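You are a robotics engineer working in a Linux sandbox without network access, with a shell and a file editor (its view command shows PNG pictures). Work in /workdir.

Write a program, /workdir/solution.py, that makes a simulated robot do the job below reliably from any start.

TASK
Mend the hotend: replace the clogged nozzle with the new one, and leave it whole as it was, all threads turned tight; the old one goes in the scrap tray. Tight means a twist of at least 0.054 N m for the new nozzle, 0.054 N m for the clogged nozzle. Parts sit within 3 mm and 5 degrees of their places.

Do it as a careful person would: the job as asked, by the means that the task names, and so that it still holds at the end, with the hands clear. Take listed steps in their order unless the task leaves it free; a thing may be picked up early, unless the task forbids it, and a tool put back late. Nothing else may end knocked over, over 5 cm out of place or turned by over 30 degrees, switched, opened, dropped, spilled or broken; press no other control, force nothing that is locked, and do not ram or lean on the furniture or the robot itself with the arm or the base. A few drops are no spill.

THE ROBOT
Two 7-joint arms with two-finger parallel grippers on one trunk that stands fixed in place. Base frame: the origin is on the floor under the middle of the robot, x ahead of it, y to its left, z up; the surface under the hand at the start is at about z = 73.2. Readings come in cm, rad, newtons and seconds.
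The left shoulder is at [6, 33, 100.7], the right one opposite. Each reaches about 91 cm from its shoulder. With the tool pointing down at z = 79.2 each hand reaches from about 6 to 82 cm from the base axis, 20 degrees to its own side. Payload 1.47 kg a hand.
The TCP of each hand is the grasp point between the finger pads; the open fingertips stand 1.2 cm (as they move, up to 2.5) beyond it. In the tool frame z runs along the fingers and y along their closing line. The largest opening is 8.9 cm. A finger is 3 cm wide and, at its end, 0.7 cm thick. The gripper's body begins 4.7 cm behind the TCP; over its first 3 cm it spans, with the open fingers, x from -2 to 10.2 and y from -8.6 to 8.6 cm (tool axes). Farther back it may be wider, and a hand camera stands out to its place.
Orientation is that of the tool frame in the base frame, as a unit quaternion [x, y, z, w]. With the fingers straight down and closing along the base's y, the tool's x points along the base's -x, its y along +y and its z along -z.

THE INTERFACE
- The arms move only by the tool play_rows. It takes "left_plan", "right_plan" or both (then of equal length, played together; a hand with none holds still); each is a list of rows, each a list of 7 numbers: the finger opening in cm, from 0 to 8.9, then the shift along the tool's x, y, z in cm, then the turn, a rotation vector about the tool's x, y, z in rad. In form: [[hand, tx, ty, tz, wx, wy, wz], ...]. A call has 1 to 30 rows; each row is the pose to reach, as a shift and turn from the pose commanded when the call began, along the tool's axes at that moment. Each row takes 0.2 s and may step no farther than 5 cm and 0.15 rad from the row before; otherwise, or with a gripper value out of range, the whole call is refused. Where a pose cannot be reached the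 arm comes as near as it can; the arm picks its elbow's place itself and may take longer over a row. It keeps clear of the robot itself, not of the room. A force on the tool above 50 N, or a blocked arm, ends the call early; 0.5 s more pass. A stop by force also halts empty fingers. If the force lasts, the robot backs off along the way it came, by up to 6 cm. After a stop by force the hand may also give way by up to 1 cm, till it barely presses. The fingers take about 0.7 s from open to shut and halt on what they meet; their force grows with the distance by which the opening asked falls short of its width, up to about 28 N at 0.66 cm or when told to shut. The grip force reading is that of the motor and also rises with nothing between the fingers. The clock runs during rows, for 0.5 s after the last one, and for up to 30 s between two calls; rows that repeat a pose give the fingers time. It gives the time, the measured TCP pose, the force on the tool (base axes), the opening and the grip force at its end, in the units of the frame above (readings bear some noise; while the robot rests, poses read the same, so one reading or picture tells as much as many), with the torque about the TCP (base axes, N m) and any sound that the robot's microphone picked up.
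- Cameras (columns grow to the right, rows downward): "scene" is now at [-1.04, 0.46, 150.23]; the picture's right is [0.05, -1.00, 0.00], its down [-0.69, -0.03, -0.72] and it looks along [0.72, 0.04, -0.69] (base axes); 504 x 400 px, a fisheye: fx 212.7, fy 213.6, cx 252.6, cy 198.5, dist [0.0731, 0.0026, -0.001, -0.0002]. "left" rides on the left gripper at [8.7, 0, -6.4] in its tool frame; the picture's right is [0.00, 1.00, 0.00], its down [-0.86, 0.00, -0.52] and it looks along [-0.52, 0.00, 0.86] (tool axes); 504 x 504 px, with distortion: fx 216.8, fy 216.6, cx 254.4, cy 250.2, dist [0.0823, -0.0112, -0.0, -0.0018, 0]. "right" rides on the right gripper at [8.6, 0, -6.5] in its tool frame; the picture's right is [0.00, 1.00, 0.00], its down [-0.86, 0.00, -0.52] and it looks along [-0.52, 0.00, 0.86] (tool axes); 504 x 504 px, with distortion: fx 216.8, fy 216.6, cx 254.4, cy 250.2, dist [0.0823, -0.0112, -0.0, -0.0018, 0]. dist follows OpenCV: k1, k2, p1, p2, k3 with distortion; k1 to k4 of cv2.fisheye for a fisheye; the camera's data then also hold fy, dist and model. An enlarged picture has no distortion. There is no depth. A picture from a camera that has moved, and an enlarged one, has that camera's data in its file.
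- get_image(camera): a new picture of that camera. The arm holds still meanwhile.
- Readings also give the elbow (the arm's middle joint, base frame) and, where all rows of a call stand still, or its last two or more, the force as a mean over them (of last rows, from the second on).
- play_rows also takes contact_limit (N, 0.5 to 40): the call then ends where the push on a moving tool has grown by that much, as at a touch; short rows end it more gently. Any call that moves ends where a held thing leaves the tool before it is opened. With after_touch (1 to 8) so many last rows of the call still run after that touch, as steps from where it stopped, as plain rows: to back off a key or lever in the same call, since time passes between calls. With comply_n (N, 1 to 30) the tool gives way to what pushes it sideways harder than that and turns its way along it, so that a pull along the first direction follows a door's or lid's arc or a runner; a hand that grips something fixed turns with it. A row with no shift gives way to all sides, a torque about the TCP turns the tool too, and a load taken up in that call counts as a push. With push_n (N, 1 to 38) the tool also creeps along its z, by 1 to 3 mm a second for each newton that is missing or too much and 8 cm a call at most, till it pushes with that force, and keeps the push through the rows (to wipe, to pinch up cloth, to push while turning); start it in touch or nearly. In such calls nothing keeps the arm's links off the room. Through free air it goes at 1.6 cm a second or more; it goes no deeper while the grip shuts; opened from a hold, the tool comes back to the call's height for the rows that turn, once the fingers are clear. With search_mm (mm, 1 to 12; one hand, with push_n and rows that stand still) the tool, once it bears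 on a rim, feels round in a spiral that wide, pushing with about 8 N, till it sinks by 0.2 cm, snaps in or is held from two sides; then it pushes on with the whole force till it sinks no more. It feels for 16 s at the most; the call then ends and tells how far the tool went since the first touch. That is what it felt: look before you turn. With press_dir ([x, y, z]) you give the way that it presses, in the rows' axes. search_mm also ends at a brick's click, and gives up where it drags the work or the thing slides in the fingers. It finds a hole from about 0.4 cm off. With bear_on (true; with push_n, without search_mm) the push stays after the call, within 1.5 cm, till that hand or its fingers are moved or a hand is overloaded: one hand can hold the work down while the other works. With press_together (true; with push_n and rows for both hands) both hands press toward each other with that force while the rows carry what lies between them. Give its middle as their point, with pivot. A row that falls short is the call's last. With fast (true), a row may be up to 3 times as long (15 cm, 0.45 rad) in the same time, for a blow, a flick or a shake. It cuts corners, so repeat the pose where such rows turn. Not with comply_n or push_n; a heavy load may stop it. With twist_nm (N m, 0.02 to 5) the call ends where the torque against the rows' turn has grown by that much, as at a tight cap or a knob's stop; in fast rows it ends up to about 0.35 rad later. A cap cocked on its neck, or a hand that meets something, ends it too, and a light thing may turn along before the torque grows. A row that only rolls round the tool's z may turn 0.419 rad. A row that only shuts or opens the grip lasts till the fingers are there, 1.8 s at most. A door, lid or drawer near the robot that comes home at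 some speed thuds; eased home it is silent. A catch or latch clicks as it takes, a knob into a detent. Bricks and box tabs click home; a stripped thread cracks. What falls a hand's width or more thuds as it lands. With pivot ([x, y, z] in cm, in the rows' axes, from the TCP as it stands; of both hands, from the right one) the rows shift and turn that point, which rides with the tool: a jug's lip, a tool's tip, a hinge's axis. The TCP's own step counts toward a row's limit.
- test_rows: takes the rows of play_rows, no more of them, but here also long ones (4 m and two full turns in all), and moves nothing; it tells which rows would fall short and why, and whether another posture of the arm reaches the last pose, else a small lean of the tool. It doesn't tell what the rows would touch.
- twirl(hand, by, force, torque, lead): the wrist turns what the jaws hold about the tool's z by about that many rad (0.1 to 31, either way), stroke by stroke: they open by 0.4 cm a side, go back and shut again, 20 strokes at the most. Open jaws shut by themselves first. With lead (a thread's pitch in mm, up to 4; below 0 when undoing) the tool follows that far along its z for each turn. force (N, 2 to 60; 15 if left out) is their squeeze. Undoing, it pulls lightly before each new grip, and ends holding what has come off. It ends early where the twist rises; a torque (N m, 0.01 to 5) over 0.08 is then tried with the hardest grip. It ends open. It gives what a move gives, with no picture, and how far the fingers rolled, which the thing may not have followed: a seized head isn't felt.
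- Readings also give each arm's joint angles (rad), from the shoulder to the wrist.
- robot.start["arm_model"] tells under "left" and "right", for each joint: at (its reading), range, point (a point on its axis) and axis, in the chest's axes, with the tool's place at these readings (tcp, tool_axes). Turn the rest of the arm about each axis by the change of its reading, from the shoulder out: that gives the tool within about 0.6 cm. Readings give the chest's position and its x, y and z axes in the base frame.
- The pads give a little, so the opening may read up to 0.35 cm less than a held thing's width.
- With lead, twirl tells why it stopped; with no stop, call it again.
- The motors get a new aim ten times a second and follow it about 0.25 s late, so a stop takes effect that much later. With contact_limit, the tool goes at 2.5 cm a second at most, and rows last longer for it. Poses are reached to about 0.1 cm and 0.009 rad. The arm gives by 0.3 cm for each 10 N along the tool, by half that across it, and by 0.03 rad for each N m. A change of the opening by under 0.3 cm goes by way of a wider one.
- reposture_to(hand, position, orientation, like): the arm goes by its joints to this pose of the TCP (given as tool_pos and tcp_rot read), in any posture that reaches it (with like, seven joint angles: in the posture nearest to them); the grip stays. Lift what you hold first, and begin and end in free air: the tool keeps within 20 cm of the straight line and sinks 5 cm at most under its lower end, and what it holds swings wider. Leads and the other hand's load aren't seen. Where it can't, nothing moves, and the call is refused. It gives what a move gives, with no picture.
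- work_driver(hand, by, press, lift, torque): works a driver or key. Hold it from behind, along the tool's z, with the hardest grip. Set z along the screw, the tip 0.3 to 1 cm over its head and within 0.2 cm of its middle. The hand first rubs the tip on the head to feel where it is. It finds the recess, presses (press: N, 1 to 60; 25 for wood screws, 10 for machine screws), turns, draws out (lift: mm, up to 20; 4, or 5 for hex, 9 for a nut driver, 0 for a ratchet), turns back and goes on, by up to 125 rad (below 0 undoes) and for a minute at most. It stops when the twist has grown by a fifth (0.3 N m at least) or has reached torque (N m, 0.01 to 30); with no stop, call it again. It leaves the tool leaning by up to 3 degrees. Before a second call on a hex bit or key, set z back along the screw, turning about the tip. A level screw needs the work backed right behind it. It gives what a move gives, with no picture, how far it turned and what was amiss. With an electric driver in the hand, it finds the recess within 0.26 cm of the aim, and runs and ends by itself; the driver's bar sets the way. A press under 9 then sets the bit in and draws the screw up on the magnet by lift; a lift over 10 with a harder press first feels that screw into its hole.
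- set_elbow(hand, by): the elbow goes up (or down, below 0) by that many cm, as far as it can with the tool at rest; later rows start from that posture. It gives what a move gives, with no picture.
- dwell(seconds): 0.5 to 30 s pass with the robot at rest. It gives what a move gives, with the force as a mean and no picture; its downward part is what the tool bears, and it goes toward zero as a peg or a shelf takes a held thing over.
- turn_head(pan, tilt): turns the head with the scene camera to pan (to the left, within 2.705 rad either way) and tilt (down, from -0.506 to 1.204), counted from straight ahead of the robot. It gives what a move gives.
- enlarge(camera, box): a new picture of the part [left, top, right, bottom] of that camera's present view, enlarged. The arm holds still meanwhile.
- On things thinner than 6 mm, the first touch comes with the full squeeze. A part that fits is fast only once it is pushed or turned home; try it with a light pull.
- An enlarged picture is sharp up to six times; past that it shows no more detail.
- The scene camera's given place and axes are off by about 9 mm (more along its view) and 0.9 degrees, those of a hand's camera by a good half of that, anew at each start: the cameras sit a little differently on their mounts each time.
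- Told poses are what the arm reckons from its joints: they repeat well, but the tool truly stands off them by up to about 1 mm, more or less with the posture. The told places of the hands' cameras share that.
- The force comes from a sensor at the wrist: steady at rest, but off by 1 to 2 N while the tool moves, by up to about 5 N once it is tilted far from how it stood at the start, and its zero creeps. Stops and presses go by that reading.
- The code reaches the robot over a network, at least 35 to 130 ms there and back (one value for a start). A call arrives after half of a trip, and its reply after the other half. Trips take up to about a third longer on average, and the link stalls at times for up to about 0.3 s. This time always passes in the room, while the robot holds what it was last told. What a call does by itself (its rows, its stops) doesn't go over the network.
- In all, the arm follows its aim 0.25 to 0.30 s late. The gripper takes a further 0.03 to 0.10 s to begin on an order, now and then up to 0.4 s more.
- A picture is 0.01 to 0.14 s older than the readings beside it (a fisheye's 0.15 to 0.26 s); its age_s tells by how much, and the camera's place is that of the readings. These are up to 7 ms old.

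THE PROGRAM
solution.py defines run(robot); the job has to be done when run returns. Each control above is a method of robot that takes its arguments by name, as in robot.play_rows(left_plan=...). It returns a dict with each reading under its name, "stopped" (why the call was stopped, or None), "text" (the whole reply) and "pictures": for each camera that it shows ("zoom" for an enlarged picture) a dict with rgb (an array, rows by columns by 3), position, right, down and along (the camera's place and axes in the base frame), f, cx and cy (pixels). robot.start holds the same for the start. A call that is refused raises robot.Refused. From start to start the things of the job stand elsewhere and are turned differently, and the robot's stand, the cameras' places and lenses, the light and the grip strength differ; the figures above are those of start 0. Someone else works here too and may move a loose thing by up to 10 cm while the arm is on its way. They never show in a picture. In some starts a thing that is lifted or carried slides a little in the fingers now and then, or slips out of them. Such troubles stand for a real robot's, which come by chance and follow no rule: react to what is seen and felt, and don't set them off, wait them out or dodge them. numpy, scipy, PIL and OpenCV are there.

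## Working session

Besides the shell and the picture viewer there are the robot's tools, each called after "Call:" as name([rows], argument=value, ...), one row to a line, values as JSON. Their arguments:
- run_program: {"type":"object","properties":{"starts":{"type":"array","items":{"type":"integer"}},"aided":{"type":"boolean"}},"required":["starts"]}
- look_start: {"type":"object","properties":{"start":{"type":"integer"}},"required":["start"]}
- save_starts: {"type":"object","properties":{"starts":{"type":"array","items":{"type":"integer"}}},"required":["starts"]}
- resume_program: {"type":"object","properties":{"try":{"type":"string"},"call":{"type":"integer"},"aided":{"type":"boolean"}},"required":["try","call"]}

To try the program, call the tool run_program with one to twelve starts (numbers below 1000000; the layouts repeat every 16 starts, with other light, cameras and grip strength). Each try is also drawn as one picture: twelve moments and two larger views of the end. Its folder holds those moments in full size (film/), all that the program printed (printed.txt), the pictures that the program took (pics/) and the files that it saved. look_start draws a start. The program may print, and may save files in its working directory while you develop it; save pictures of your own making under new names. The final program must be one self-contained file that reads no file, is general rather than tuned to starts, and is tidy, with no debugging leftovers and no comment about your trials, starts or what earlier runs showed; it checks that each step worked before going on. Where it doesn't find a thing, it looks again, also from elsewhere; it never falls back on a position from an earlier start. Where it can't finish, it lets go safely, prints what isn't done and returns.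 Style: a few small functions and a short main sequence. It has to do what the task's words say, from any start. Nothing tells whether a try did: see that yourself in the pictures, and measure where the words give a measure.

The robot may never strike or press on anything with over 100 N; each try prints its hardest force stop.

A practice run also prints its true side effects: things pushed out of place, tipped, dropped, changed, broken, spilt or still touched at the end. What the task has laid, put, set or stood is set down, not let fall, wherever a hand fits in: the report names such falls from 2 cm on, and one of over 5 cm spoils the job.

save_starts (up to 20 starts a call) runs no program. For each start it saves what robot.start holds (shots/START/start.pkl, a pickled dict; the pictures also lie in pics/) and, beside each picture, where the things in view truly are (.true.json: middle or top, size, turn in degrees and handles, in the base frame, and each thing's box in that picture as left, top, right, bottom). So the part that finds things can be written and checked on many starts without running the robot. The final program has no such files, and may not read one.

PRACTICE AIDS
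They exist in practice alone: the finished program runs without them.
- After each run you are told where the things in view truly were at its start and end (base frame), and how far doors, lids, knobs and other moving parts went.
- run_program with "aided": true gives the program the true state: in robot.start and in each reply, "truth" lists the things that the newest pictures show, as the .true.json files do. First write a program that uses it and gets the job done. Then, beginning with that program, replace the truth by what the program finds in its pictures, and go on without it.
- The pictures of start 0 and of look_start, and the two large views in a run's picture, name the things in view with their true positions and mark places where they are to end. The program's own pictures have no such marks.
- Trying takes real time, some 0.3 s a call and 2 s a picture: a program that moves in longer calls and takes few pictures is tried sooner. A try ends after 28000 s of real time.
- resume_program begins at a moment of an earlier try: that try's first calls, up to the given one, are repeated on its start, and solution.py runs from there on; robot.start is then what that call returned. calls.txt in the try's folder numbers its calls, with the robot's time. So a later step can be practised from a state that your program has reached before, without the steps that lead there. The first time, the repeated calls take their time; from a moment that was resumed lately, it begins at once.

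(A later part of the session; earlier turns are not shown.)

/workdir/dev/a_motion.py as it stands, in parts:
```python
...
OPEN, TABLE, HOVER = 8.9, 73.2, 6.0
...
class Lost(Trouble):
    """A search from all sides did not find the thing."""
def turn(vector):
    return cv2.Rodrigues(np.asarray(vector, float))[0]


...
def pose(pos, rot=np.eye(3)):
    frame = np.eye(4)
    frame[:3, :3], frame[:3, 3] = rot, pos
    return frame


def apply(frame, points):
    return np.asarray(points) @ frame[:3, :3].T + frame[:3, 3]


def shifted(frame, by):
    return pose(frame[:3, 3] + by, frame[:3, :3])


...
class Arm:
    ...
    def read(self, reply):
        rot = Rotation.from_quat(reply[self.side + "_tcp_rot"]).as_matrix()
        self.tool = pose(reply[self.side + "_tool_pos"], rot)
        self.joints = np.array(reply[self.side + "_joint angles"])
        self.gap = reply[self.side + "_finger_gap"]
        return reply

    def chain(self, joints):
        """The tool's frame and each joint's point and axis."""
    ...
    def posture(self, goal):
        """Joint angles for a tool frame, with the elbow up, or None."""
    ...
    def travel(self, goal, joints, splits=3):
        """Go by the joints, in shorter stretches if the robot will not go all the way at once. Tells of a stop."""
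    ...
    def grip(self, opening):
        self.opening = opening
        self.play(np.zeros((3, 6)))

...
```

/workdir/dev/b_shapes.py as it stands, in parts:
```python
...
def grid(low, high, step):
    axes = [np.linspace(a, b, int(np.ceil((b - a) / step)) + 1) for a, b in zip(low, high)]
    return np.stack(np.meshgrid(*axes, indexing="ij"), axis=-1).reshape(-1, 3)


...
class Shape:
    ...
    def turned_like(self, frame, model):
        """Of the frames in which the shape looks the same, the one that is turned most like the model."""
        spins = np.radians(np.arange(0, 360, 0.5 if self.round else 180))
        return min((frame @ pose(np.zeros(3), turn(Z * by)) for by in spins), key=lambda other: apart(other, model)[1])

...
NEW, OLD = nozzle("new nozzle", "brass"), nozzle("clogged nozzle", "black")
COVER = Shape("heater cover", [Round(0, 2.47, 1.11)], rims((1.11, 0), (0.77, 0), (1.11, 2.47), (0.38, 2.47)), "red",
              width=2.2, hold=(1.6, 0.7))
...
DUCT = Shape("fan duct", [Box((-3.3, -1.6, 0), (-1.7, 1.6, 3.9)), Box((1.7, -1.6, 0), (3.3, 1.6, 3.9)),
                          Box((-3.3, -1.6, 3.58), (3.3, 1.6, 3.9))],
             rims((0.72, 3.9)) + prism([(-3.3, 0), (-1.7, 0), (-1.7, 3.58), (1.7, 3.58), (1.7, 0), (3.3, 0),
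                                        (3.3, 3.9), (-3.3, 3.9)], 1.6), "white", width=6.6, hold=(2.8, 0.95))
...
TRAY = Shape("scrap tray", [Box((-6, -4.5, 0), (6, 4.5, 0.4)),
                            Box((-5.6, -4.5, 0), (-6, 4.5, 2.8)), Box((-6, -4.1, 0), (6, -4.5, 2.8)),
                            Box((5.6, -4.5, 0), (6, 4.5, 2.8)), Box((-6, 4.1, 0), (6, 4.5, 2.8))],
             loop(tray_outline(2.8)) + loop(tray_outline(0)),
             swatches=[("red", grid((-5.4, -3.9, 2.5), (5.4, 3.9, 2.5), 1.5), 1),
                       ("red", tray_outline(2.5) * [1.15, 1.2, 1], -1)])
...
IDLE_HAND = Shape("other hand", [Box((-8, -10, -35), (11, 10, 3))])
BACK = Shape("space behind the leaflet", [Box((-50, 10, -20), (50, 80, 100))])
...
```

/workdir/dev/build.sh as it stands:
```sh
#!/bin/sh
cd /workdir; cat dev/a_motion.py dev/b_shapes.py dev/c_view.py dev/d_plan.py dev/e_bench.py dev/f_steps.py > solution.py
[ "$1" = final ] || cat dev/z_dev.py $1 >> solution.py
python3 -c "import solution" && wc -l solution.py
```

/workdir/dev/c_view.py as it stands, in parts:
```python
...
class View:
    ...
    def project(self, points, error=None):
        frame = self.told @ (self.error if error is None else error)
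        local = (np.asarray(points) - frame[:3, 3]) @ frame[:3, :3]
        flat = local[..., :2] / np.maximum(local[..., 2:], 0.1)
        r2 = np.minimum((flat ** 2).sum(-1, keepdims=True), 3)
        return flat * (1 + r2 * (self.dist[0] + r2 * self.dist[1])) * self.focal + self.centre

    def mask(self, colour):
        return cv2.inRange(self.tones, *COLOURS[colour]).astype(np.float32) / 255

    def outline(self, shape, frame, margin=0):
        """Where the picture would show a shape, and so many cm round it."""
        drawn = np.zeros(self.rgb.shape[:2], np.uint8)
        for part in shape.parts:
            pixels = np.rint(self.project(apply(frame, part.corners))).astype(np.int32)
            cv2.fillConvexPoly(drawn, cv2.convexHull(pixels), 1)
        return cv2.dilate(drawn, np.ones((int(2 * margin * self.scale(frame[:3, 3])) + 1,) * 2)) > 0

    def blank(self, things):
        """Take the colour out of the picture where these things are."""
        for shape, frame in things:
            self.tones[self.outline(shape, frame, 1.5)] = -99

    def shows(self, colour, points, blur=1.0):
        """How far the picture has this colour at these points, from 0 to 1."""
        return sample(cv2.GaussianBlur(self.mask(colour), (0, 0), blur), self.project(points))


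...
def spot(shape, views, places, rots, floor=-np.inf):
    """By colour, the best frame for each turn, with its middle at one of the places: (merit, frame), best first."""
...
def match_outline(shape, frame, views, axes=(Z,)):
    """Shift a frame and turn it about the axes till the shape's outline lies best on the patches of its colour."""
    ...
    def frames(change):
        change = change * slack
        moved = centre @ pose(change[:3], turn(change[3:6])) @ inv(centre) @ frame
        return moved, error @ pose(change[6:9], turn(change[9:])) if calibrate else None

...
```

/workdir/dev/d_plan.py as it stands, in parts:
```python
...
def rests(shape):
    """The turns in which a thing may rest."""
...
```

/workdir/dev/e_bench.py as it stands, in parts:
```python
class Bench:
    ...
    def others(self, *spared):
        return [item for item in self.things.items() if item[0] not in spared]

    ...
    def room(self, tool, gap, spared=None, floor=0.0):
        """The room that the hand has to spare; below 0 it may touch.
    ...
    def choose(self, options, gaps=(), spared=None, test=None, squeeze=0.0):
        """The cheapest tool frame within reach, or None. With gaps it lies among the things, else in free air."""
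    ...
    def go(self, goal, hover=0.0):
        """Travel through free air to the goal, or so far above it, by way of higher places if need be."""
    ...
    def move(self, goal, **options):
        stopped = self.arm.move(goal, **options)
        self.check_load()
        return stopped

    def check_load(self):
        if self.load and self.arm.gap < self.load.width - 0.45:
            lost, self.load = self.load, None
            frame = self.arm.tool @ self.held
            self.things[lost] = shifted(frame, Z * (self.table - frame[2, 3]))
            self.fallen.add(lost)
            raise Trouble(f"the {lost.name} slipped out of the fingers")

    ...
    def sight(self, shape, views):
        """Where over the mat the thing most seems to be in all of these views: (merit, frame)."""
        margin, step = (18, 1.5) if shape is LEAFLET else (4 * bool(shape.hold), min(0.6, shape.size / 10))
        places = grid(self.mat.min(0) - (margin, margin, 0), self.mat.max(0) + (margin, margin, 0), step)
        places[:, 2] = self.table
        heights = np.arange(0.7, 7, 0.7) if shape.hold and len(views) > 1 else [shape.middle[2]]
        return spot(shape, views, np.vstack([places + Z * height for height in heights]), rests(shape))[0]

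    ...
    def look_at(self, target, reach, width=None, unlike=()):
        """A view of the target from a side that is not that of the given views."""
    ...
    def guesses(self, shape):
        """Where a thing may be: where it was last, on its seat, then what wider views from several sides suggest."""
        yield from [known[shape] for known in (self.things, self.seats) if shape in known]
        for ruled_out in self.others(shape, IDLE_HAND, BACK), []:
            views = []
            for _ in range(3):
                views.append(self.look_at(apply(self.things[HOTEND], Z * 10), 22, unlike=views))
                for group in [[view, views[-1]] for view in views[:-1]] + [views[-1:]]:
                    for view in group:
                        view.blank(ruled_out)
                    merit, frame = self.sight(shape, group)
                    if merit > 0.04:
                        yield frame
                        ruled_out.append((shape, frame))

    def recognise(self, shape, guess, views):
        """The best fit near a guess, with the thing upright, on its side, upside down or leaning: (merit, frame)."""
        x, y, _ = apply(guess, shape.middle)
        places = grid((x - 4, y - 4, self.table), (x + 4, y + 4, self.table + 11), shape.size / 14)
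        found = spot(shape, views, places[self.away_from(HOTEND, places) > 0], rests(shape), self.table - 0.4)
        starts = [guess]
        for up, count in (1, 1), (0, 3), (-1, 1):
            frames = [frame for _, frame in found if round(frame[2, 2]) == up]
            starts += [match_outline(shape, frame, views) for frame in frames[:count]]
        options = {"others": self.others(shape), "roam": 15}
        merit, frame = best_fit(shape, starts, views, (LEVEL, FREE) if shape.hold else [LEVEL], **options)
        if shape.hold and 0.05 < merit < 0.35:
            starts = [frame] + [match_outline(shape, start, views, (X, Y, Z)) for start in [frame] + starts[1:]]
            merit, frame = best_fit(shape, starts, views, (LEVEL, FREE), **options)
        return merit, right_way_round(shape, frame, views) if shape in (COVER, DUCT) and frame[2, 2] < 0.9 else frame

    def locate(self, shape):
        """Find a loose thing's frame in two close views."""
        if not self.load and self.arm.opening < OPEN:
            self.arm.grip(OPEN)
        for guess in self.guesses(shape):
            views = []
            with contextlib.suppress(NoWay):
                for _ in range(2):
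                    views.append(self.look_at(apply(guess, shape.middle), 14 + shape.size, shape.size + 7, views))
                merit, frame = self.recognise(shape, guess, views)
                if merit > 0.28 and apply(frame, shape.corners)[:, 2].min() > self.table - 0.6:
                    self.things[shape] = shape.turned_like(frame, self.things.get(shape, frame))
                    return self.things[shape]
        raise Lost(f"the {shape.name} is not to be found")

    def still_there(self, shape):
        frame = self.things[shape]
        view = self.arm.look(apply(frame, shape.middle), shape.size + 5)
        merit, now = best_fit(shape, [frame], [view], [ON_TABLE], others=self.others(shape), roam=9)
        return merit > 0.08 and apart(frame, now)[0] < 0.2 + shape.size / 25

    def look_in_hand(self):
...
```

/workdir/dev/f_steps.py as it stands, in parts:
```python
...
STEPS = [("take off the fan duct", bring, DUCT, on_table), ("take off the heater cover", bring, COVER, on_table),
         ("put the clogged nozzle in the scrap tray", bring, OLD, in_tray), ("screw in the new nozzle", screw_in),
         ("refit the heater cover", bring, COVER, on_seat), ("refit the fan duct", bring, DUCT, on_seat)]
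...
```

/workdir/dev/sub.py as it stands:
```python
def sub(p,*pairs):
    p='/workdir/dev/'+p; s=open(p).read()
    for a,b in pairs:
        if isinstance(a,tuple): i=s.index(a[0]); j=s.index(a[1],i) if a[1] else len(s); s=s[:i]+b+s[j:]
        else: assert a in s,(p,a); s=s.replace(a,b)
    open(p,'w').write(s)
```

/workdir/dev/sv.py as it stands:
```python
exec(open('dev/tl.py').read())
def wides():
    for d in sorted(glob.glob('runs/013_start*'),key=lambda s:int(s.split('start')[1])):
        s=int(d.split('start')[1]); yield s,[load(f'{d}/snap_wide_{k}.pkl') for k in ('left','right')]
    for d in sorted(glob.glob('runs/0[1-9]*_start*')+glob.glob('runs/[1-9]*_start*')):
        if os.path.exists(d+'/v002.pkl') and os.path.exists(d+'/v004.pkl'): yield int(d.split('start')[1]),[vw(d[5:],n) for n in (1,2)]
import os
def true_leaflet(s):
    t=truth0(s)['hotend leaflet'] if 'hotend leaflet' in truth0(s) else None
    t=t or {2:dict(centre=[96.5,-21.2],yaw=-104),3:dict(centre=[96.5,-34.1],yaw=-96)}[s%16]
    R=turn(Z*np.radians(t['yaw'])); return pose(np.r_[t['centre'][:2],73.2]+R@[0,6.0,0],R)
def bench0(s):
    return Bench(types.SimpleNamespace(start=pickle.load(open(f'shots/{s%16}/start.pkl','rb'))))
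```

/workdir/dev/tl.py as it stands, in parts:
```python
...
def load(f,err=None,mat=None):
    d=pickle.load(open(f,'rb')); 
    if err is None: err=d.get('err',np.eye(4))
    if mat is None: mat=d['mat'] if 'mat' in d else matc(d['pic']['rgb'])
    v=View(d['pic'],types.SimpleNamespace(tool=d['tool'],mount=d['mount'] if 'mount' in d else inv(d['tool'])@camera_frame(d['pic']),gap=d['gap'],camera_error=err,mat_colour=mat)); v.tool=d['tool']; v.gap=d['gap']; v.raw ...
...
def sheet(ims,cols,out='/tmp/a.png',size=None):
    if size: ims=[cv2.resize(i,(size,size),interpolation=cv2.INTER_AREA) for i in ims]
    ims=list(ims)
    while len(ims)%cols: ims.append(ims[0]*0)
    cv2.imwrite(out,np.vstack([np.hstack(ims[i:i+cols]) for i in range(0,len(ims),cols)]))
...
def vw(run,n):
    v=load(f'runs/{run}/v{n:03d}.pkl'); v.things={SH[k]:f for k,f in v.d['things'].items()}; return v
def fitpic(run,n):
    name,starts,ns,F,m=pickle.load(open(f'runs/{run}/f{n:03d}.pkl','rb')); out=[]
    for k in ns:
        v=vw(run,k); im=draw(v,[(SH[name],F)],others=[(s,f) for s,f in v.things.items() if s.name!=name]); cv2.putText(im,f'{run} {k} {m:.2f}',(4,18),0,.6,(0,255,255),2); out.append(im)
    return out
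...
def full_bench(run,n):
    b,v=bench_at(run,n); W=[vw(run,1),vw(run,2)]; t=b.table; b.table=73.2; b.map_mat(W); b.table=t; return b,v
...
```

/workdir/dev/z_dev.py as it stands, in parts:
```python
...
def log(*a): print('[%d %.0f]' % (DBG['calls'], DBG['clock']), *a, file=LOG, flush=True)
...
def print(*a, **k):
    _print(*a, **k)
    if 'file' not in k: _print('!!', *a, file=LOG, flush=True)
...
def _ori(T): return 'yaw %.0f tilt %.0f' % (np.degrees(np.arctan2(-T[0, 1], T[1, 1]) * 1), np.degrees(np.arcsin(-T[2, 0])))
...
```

```bash
cd /workdir; cat > /tmp/t3.py <<'EOF'
exec(open('dev/sv.py').read())
run='051_start252'; ims=[]; ms=[]
for n in 33,59:
    ims+=fitpic(run,n)
for n in 32,33,58,59:
    v=vw(run,n); ms.append((np.dstack([v.mask('black')]*3)*255).astype(np.uint8))
ws=[]
for n in 36,39: 
    v=vw(run,n); ws+=[v.raw[:,:,::-1].copy(),(np.dstack([v.mask('black')]*3)*255).astype(np.uint8)]
sheet(ims+ms+ws,4,size=350)
EOF
python3 /tmp/t3.py; grep -H " fit clogged" runs/0[3-9]*/log.txt | grep -E "merit 0.(2[0-9]|3[0-4])" | cut -c1-200
```

```text
runs/035_start10/log.txt:[103 177]   fit clogged nozzle v [27] merit 0.34 at [59.01  2.51 79.45] axis [0. 0. 1.] hd 1 shift [0.01 0.03 0.  ]  err [ 0.01  0.01 -0.  ] 0 0.1s
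runs/036_start12/log.txt:[138 325]   fit clogged nozzle v [32, 33] merit 0.27 at [ 65.65 -10.38  74.43] axis [1. 0. 0.] hd 90 shift [-3.01 -0.01 -1.16]  err [-0.7   0.13  0.13] 90 2.8s
runs/036_start12/log.txt:[138 325]   fit clogged nozzle v [32, 33] merit 0.27 at [ 65.65 -10.39  74.44] axis [1.   0.01 0.  ] hd 91 shift [-0.    0.    0.01]  err [-0.71  0.13  0.14] 90 3.3s
runs/039_start5/log.txt:[108 187]   fit clogged nozzle v [27] merit 0.34 at [59.08  2.6  79.46] axis [0. 0. 1.] hd -3 shift [0.02 0.02 0.  ]  err [0.08 0.1  0.01] 0 0.2s
runs/040_start5/log.txt:[108 192]   fit clogged nozzle v [27] merit 0.33 at [58.96  2.65 79.48] axis [ 0.04 -0.04  1.  ] hd 3 shift [-0.    0.02  0.  ]  err [0.03 0.08 0.03] 0 0.2s
runs/051_start252/log.txt:[142 337]   fit clogged nozzle v [32, 33] merit 0.26 at [ 65.18 -10.27  74.3 ] axis [ 1.   -0.05  0.  ] hd 87 shift [-3.47  0.1  -1.03]  err [-0.68  0.04  0.  ] 90 2.6s
runs/051_start252/log.txt:[142 337]   fit clogged nozzle v [32, 33] merit 0.26 at [ 65.17 -10.28  74.31] axis [ 1.   -0.05  0.  ] hd 87 shift [-0.    0.    0.01]  err [-0.68  0.04  0.01] 90 3.1s
runs/051_start252/log.txt:[220 485]   fit clogged nozzle v [58, 59] merit 0.34 at [ 69.28 -10.47  74.27] axis [-1.    0.04  0.  ] hd -92 shift [-0.01  0.17 -0.33]  err [-0.07 -0.01 -0.03] 90 3.0s
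```

View /tmp/a.png

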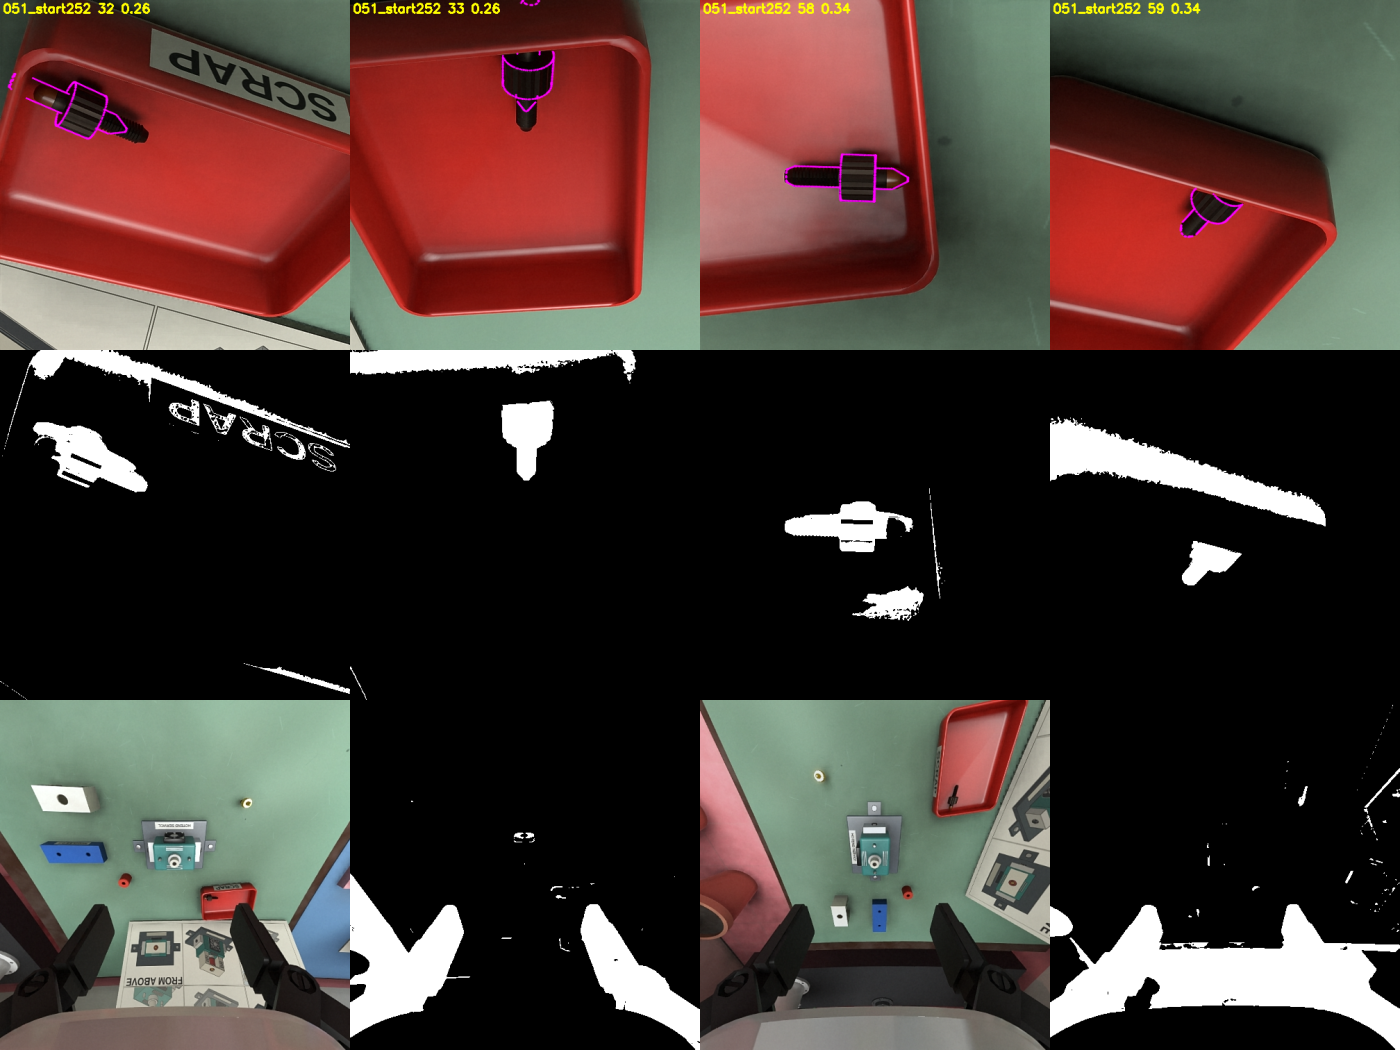

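```bash
cd /workdir; python3 - <<'EOF'
exec(open('dev/sub.py').read())
sub('c_view.py',
('''        """Take the colour out of the picture where these things are."""
        for shape, frame in things:
''','''        """Take the colour out of the picture where the fingers and these things are."""
        for shape, frame in [self.fingers, *things]:
'''))
sub('e_bench.py',
('''            starts = [frame] + [match_outline(shape, start, views, (X, Y, Z)) for start in [frame] + starts[1:]]
''','''            starts = [frame, frame @ pose(2 * shape.hold[0] * Z, turn(X * np.pi)), *starts[1:]]
            starts = starts[:2] + [match_outline(shape, start, views, (X, Y, Z)) for start in starts]
'''),
(("    def locate(self, shape):","    def still_there"),
'''    def locate(self, shape):
        """Find a loose thing's frame in two close views. After a near miss, look again from further sides."""
        if not self.load and self.arm.opening < OPEN:
            self.arm.grip(OPEN)
        for frame in self.guesses(shape):
            views = []
            with contextlib.suppress(NoWay):
                for _ in range(4):
                    view = self.look_at(apply(frame, shape.middle), 14 + shape.size, shape.size + 7, views)
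                    views = views[-1:] + [view]
                    if len(views) < 2:
                        continue
                    merit, frame = self.recognise(shape, frame, views)
                    if merit > 0.28 and apply(frame, shape.corners)[:, 2].min() > self.table - 0.6:
                        self.things[shape] = shape.turned_like(frame, self.things.get(shape, frame))
                        return self.things[shape]
                    if merit < 0.16:
                        break
        raise Lost(f"the {shape.name} is not to be found")

'''))
EOF
cat > /tmp/t3.py <<'EOF'
exec(open('dev/sv.py').read())
for run in '051_start252','036_start12':
    b,v=full_bench(run,33); name,starts,ns,F,m=pickle.load(open(f'runs/{run}/f033.pkl','rb'))
    t=time.time(); m,F=b.recognise(OLD,b.things[OLD],[vw(run,32),v]); print(run,m,apply(F,OLD.middle)-v.T['clogged nozzle']['centre'],F[:3,2],time.time()-t)
run='051_start252'; b,v=full_bench(run,36); ims=[]
for ro in b.others(OLD,IDLE_HAND,BACK),[]:
  for g in [36],[39],[44],[49],[52],[57],[36,39],[39,44],[49,52],[52,57]:
    V=[vw(run,n) for n in g]
    for w in V: w.blank(ro)
    m,F=b.sight(OLD,V); print(len(ro),g,'%.2f'%m,apply(F,OLD.middle))
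    if len(g)==1 and not ro:
        im=w.raw[:,:,::-1].copy(); k=w.tones[...,0]<-50; im[k]=im[k]//2+100; cv2.circle(im,tuple(int(x) for x in w.project(apply(F,OLD.middle))),12,(255,0,255),2); ims.append(im)
sheet(ims,3,size=420)
EOF
python3 /tmp/t3.py
```

```text
051_start252 0.3792154912636028 [-0.035 -0.009 -0.025] [-1.     0.023 -0.   ] 11.587419748306274
036_start12 0.4944477582125495 [-0.07   0.121  0.122] [-1. -0. -0.] 11.167972326278687
7 [36] 0.31 [23.7   -5.838 74.923]
7 [39] 0.40 [29.65  10.231 74.923]
7 [44] 0.32 [24.75   9.183 74.923]
7 [49] 0.31 [24.05  -4.79  74.923]
7 [52] 0.26 [26.5   12.328 74.923]
7 [57] 0.32 [24.75   8.834 74.923]
7 [36, 39] 0.24 [23.    -6.188 73.873]
7 [39, 44] 0.23 [23.35   9.882 73.873]
7 [49, 52] 0.26 [26.85  -6.886 78.773]
7 [52, 57] 0.23 [23.7    9.183 73.873]
0 [36] 0.31 [23.7   -5.838 74.923]
0 [39] 0.40 [29.65  10.231 74.923]
0 [44] 0.32 [24.75   9.183 74.923]
0 [49] 0.31 [24.05  -4.79  74.923]
0 [52] 0.26 [26.5   12.328 74.923]
0 [57] 0.32 [24.75   8.834 74.923]
0 [36, 39] 0.24 [23.    -6.188 73.873]
0 [39, 44] 0.26 [40.85   9.882 73.873]
0 [49, 52] 0.26 [26.85  -6.886 78.773]
0 [52, 57] 0.23 [23.7    9.183 73.873]
```

View /tmp/a.png

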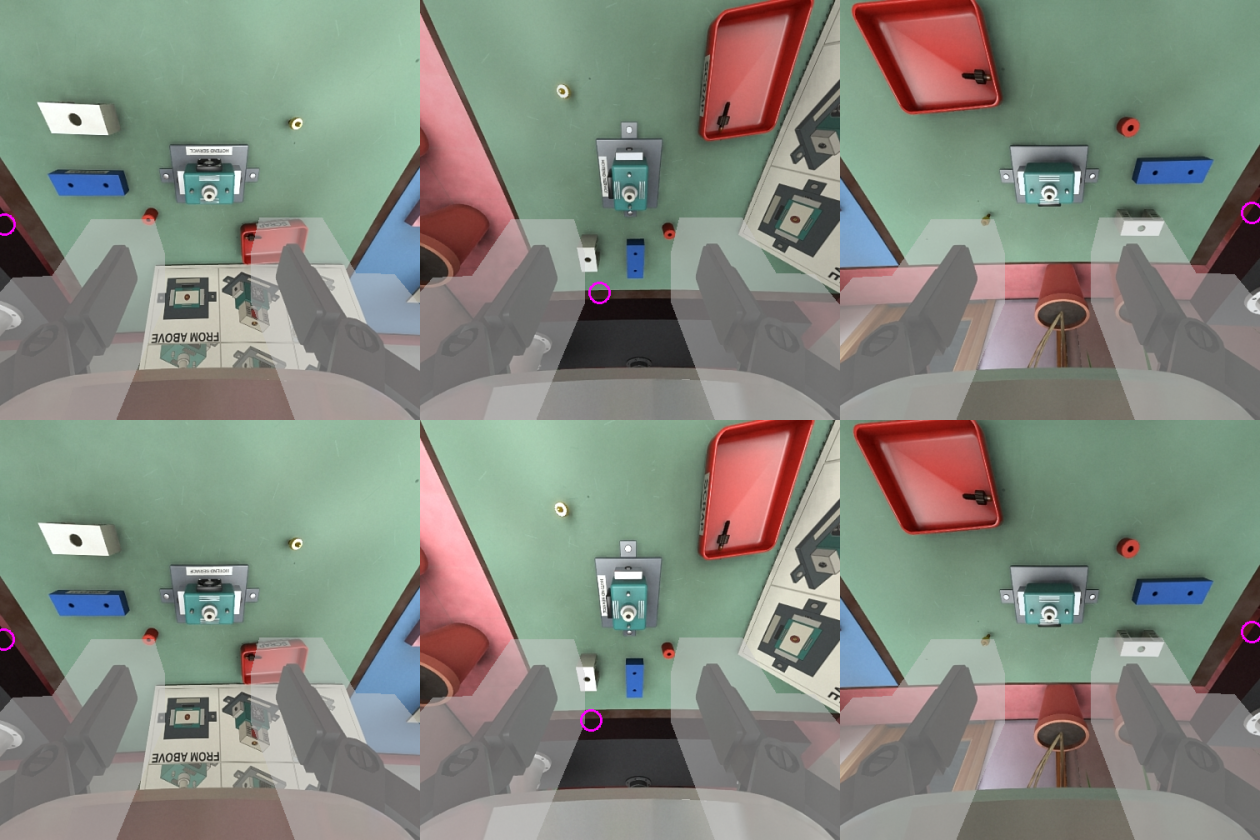

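```bash
cd /workdir; python3 - <<'EOF'
exec(open('dev/sub.py').read())
sub('c_view.py',
(("    def blank(self, things):","    def shows"),
'''    def blank(self, things, colour, longest):
        """Take the colour out of the picture where these things are, and out of patches over so many pixels long."""
        _, labels, boxes, _ = cv2.connectedComponentsWithStats(self.mask(colour).astype(np.uint8))
        self.tones[(labels > 0) & (boxes[:, 2:4].max(1) > longest)[labels]] = -99
        for shape, frame in things:
            self.tones[self.outline(shape, frame, 1.5)] = -99

'''))
sub('e_bench.py',
('''        for ruled_out in self.others(shape, IDLE_HAND, BACK), []:
''','''        for ruled_out, pixels_per_cm in (self.others(shape, IDLE_HAND, BACK), 22), ([], 22), ([], np.inf):
'''),
('''view.blank(ruled_out)''','''view.blank(ruled_out, shape.swatches[0][0], pixels_per_cm * shape.size)'''))
EOF
cat > dev/reg5.py <<'EOF'
exec(open('dev/sv.py').read())
import re,sys,multiprocessing as mp
cv2.setNumThreads(1)
jobs=[]
for f in sorted(glob.glob('runs/0[2-9]*/log.txt')):
    if int(f[5:8])<25: continue
    ns=set()
    for l in open(f):
        m=re.search(r' sight (.+?) \[(\d+)\]',l)
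        if m and int(m[2])>8: ns.add(int(m[2]))
    jobs+=[(f[5:-8],n) for n in sorted(ns)[:3]]
print(len(jobs),flush=True)
def job(j):
    run,n=j; out=[]
    try: b,v=full_bench(run,n)
    except Exception as e: return []
    for sh in OLD,NEW,COVER,DUCT:
        t=v.T.get(sh.name)
        if not t or t['centre'][2]>77.5: continue
        r=[]
        for blank_things,px in (1,np.inf),(1,22),(0,np.inf),(0,22):
            w=vw(run,n); w.blank(b.others(sh,IDLE_HAND,BACK) if blank_things else [],sh.swatches[0][0],px*sh.size)
            m,F=b.sight(sh,[w]); r.append(m>.04 and norm((apply(F,sh.middle)-t['centre'])[:2])<3)
        out.append((sh.name,run,n,r))
    return out
with mp.Pool(2) as P: R=sum(P.map(job,jobs),[])
for sh in OLD,NEW,COVER,DUCT:
    A=np.array([r[3] for r in R if r[0]==sh.name]); print(sh.name,len(A),A.sum(0))
for r in R:
    if (r[3][0] and not r[3][1]) or (r[3][2] and not r[3][3]) or (r[0]=='clogged nozzle' and not r[3][3]): print(r[:3],np.array(r[3])*1)
EOF
time python3 dev/reg5.py
```

```text
47
clogged nozzle 39 [ 0  0  0 12]
new nozzle 41 [37 37 40 40]
heater cover 34 [31 30 26 30]
fan duct 44 [35 33 22 26]
('clogged nozzle', '025_start6', 53) [0 0 0 0]
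('clogged nozzle', '026_start7', 50) [0 0 0 0]
('clogged nozzle', '033_start15', 41) [0 0 0 0]
('clogged nozzle', '033_start15', 73) [0 0 0 0]
('clogged nozzle', '034_start10', 78) [0 0 0 0]
('clogged nozzle', '035_start10', 56) [0 0 0 0]
('clogged nozzle', '035_start12', 41) [0 0 0 0]
('clogged nozzle', '035_start12', 49) [0 0 0 0]
('clogged nozzle', '035_start12', 58) [0 0 0 0]
('fan duct', '035_start12', 58) [1 0 0 0]
('clogged nozzle', '035_start14', 46) [0 0 0 0]
('heater cover', '035_start14', 46) [1 0 0 0]
('clogged nozzle', '035_start14', 63) [0 0 0 0]
('clogged nozzle', '035_start14', 73) [0 0 0 0]
('clogged nozzle', '035_start2', 41) [0 0 0 0]
('clogged nozzle', '035_start2', 65) [0 0 0 0]
('clogged nozzle', '035_start2', 68) [0 0 0 0]
('clogged nozzle', '035_start4', 41) [0 0 0 0]
('clogged nozzle', '035_start7', 47) [0 0 0 0]
('clogged nozzle', '035_start7', 50) [0 0 0 0]
('clogged nozzle', '036_start0', 55) [0 0 0 0]
('fan duct', '036_start10', 59) [1 0 0 0]
('clogged nozzle', '036_start12', 39) [0 0 0 0]
('clogged nozzle', '036_start12', 44) [0 0 0 0]
('clogged nozzle', '036_start14', 50) [0 0 0 0]
('clogged nozzle', '036_start3', 41) [0 0 0 0]
('clogged nozzle', '037_start8', 53) [0 0 0 0]
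('clogged nozzle', '051_start252', 36) [0 0 0 0]
('clogged nozzle', '051_start252', 39) [0 0 0 0]
('clogged nozzle', '051_start252', 44) [0 0 0 0]
real	1m20.900s
user	2m7.396s
sys	0m24.252s
```

```bash
cd /workdir; cat > /tmp/t3.py <<'EOF'
exec(open('dev/sv.py').read())
ims=[]
for run,n in [('025_start6',53),('026_start7',50),('033_start15',41),('034_start10',78),('035_start12',41),('035_start14',46),('035_start2',41),('035_start4',41),('036_start0',55),('036_start12',39),('051_start252',39),('051_start252',44)]:
    b,w=full_bench(run,n); w.blank([],'black',22*OLD.size); m,F=b.sight(OLD,[w]); c=w.T['clogged nozzle']['centre']
    im=w.raw[:,:,::-1].copy(); im[w.tones[...,0]<-50]=(200,200,120); im[w.mask('black')>0]=(0,255,255)
    cv2.circle(im,tuple(int(x) for x in w.project(apply(F,OLD.middle))),16,(255,0,255),2); cv2.circle(im,tuple(int(x) for x in w.project(np.array(c))),16,(0,255,0),1)
    cv2.putText(im,'%.2f / %.2f'%(m,spot(OLD,[w],np.array(c)+grid((-1,-1,0),(1,1,0),.3),rests(OLD))[0][0]),(4,24),0,.9,(255,255,255),2); ims.append(im)
sheet(ims,4,size=380)
EOF
python3 /tmp/t3.py
```

```text
(no output)
```

View /tmp/a.png

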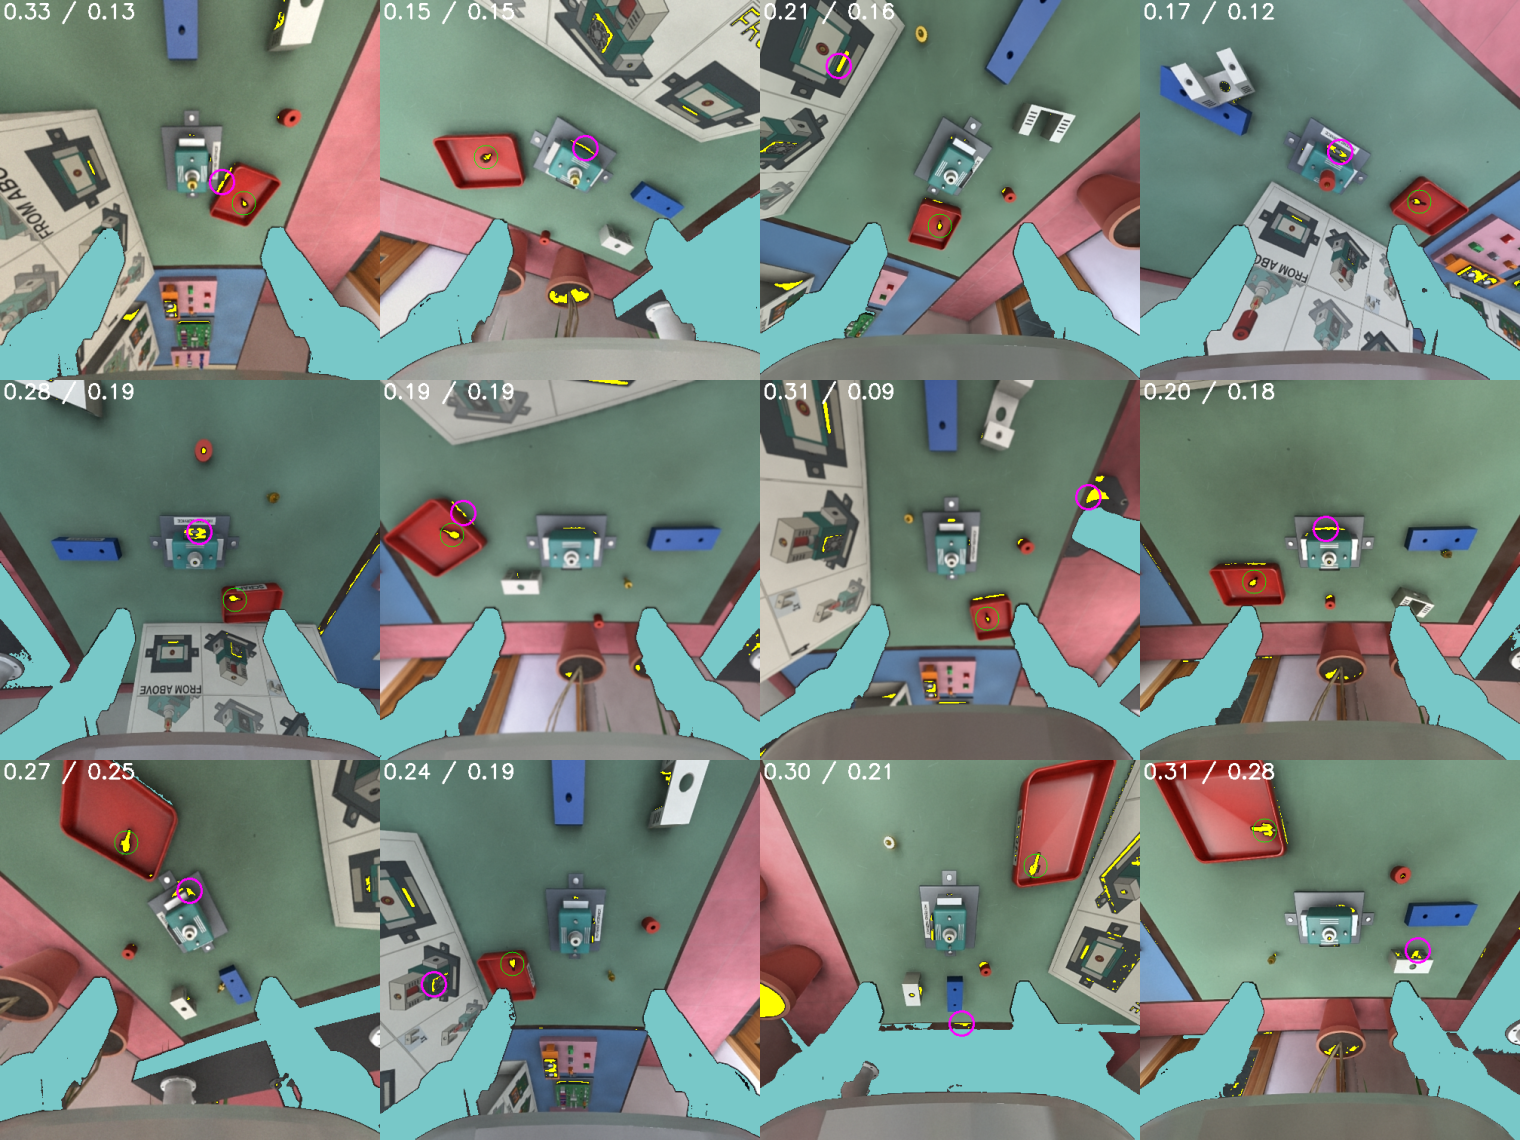

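```bash
cd /workdir; python3 - <<'EOF'
exec(open('dev/sub.py').read())
sub('c_view.py',
('''        _, labels, boxes, _ = cv2.connectedComponentsWithStats(self.mask(colour).astype(np.uint8))
        self.tones[(labels > 0) & (boxes[:, 2:4].max(1) > longest)[labels]] = -99
        for shape, frame in things:
            self.tones[self.outline(shape, frame, 1.5)] = -99
''','''        for shape, frame in things:
            self.tones[self.outline(shape, frame, 1.5)] = -99
        _, labels, boxes, _ = cv2.connectedComponentsWithStats(self.mask(colour).astype(np.uint8))
        self.tones[(labels > 0) & (boxes[:, 2:4].max(1) > longest)[labels]] = -99
'''))
sub('e_bench.py',
('''        for ruled_out, pixels_per_cm in (self.others(shape, IDLE_HAND, BACK), 22), ([], 22), ([], np.inf):
''','''        known = self.others(shape, IDLE_HAND, BACK, TRAY if shape in (OLD, NEW) else None)
        for ruled_out, pixels_per_cm in (known, 22), ([], 22), ([], np.inf):
'''),
('[known[shape] for known in (self.things, self.seats) if shape in known]','[frames[shape] for frames in (self.things, self.seats) if shape in frames]'))
s=open('dev/reg5.py').read()
s=s[:s.index('        r=[]')]+'''        w=vw(run,n); ro=b.others(sh,IDLE_HAND,BACK,TRAY if sh in (OLD,NEW) else None); r=9
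        for k in range(4):
            w.blank(ro,sh.swatches[0][0],22*sh.size); m,F=b.sight(sh,[w])
            if m<=.04: break
            if norm((apply(F,sh.middle)-t['centre'])[:2])<3.5: r=k; break
            ro.append((sh,F))
        out.append((sh.name,run,n,r))
    return out
with mp.Pool(2) as P: R=sum(P.map(job,jobs),[])
for sh in OLD,NEW,COVER,DUCT: print(sh.name,np.bincount([r[3] for r in R if r[0]==sh.name],minlength=10))
print([r[:3] for r in R if r[3]==9])
'''
open('dev/reg5.py','w').write(s)
EOF
time python3 dev/reg5.py
```

```text
47
clogged nozzle [22  9  3  1  0  0  0  0  0  4]
new nozzle [37  0  0  0  0  0  0  0  0  4]
heater cover [30  0  0  0  0  0  0  0  0  4]
fan duct [35  0  0  0  0  0  0  0  0  9]
[('new nozzle', '025_start10', 17), ('new nozzle', '025_start10', 22), ('fan duct', '025_start6', 33), ('fan duct', '025_start6', 53), ('fan duct', '025_start8', 23), ('clogged nozzle', '033_start15', 73), ('new nozzle', '035_start10', 46), ('fan duct', '035_start12', 58), ('heater cover', '035_start14', 46), ('clogged nozzle', '035_start2', 41), ('clogged nozzle', '035_start2', 65), ('fan duct', '035_start2', 65), ('fan duct', '035_start2', 68), ('new nozzle', '035_start4', 41), ('heater cover', '035_start7', 46), ('clogged nozzle', '035_start7', 47), ('heater cover', '035_start7', 47), ('heater cover', '035_start7', 50), ('fan duct', '036_start10', 46), ('fan duct', '036_start10', 59), ('fan duct', '036_start3', 41)]
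real	0m9.063s
user	0m15.194s
sys	0m1.231s
```

```bash
cd /workdir; cat dev/x_drop.py; echo ----; cat dev/x_toss.py
```

```text
_rng = np.random.default_rng(int(time.time() * 1000) % 2**31); _dropped = []
_check = Bench.check_load
def _maybe(b):
    if b.load and _dropped.count(b.load) < 1 and len(_dropped) < 4 and _rng.random() < 0.09:
        _dropped.append(b.load); log('XXXX drop', b.load.name, b.arm.tool[:3, 3], _ori(b.arm.tool))
        b.arm.grip(b.load.open); b.arm.move(shifted(b.arm.tool, Z * 2.5)); b.arm.grip(0)
    _check(b)
Bench.check_load = _maybe
----
_rng = np.random.default_rng(int(time.time() * 1000) % 2**31); _done = set()
def toss(bench, shape, k):
    if k in _done:
        ok = bring(bench, shape, on_table)
        if ok: log('XXXX recovered', shape.name)
        return ok
    bench.locate(shape); place = take(bench, shape, on_seat)
    goal = bench.choose(place(bench, shape, bench.held), (shape.width, shape.open), squeeze=0.4)
    goal = shifted(goal, Z * HOVER); f = _rng.uniform(0.15, 0.85)
    ja, jb = bench.arm.joints, bench.arm.posture(goal); j = ja + f * (jb - ja); T = bench.arm.chain(j)[0]
    for up in (0, 2, 4, 6, 9):
        if bench.room(shifted(T, Z * up), bench.arm.gap, floor=3) > .5: break
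    bench.go(shifted(T, Z * up)); _done.add(k)
    log('XXXX drop', shape.name, bench.arm.tool[:3, 3], _ori(bench.arm.tool))
    b = bench; b.arm.grip(b.load.open); b.arm.move(shifted(b.arm.tool, Z * 2.5)); b.arm.grip(0)
    t = DBG['truth'].get(shape.name)
    bench.check_load()
toss.__name__ = 'toss'
STEPS[3:3] = [('toss', toss, s, i) for i, s in enumerate((NEW, DUCT, NEW, COVER))]
```

```bash
cd /workdir; cat > dev/x_old.py <<'EOF'
_rng = np.random.default_rng(int(time.time() * 1000) % 2**31); _done = set()
_put = put
def put(bench, place):
    shape = bench.load
    if shape is OLD and shape not in _done:
        _done.add(shape)
        goal = bench.choose(place(bench, shape, bench.held), (shape.width, shape.open), squeeze=0.4)
        goal = shifted(goal, Z * HOVER); f = _rng.uniform(0.2, 0.85)
        ja, jb = bench.arm.joints, bench.arm.posture(goal); j = ja + f * (jb - ja); T = bench.arm.chain(j)[0]
        for up in (0, 2, 4, 6, 9):
            if bench.room(shifted(T, Z * up), bench.arm.gap, floor=3) > .5: break
        bench.go(shifted(T, Z * up))
        log('XXXX drop', shape.name, bench.arm.tool[:3, 3], _ori(bench.arm.tool))
        b = bench; b.arm.grip(b.load.open); b.arm.move(shifted(b.arm.tool, Z * 2.5)); b.arm.grip(0)
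        b.arm.travel(goal, jb)
        bench.check_load()
    _put(bench, place)
del STEPS[3:]
EOF
dev/build.sh dev/x_old.py
```

```text
1301 solution.py
```

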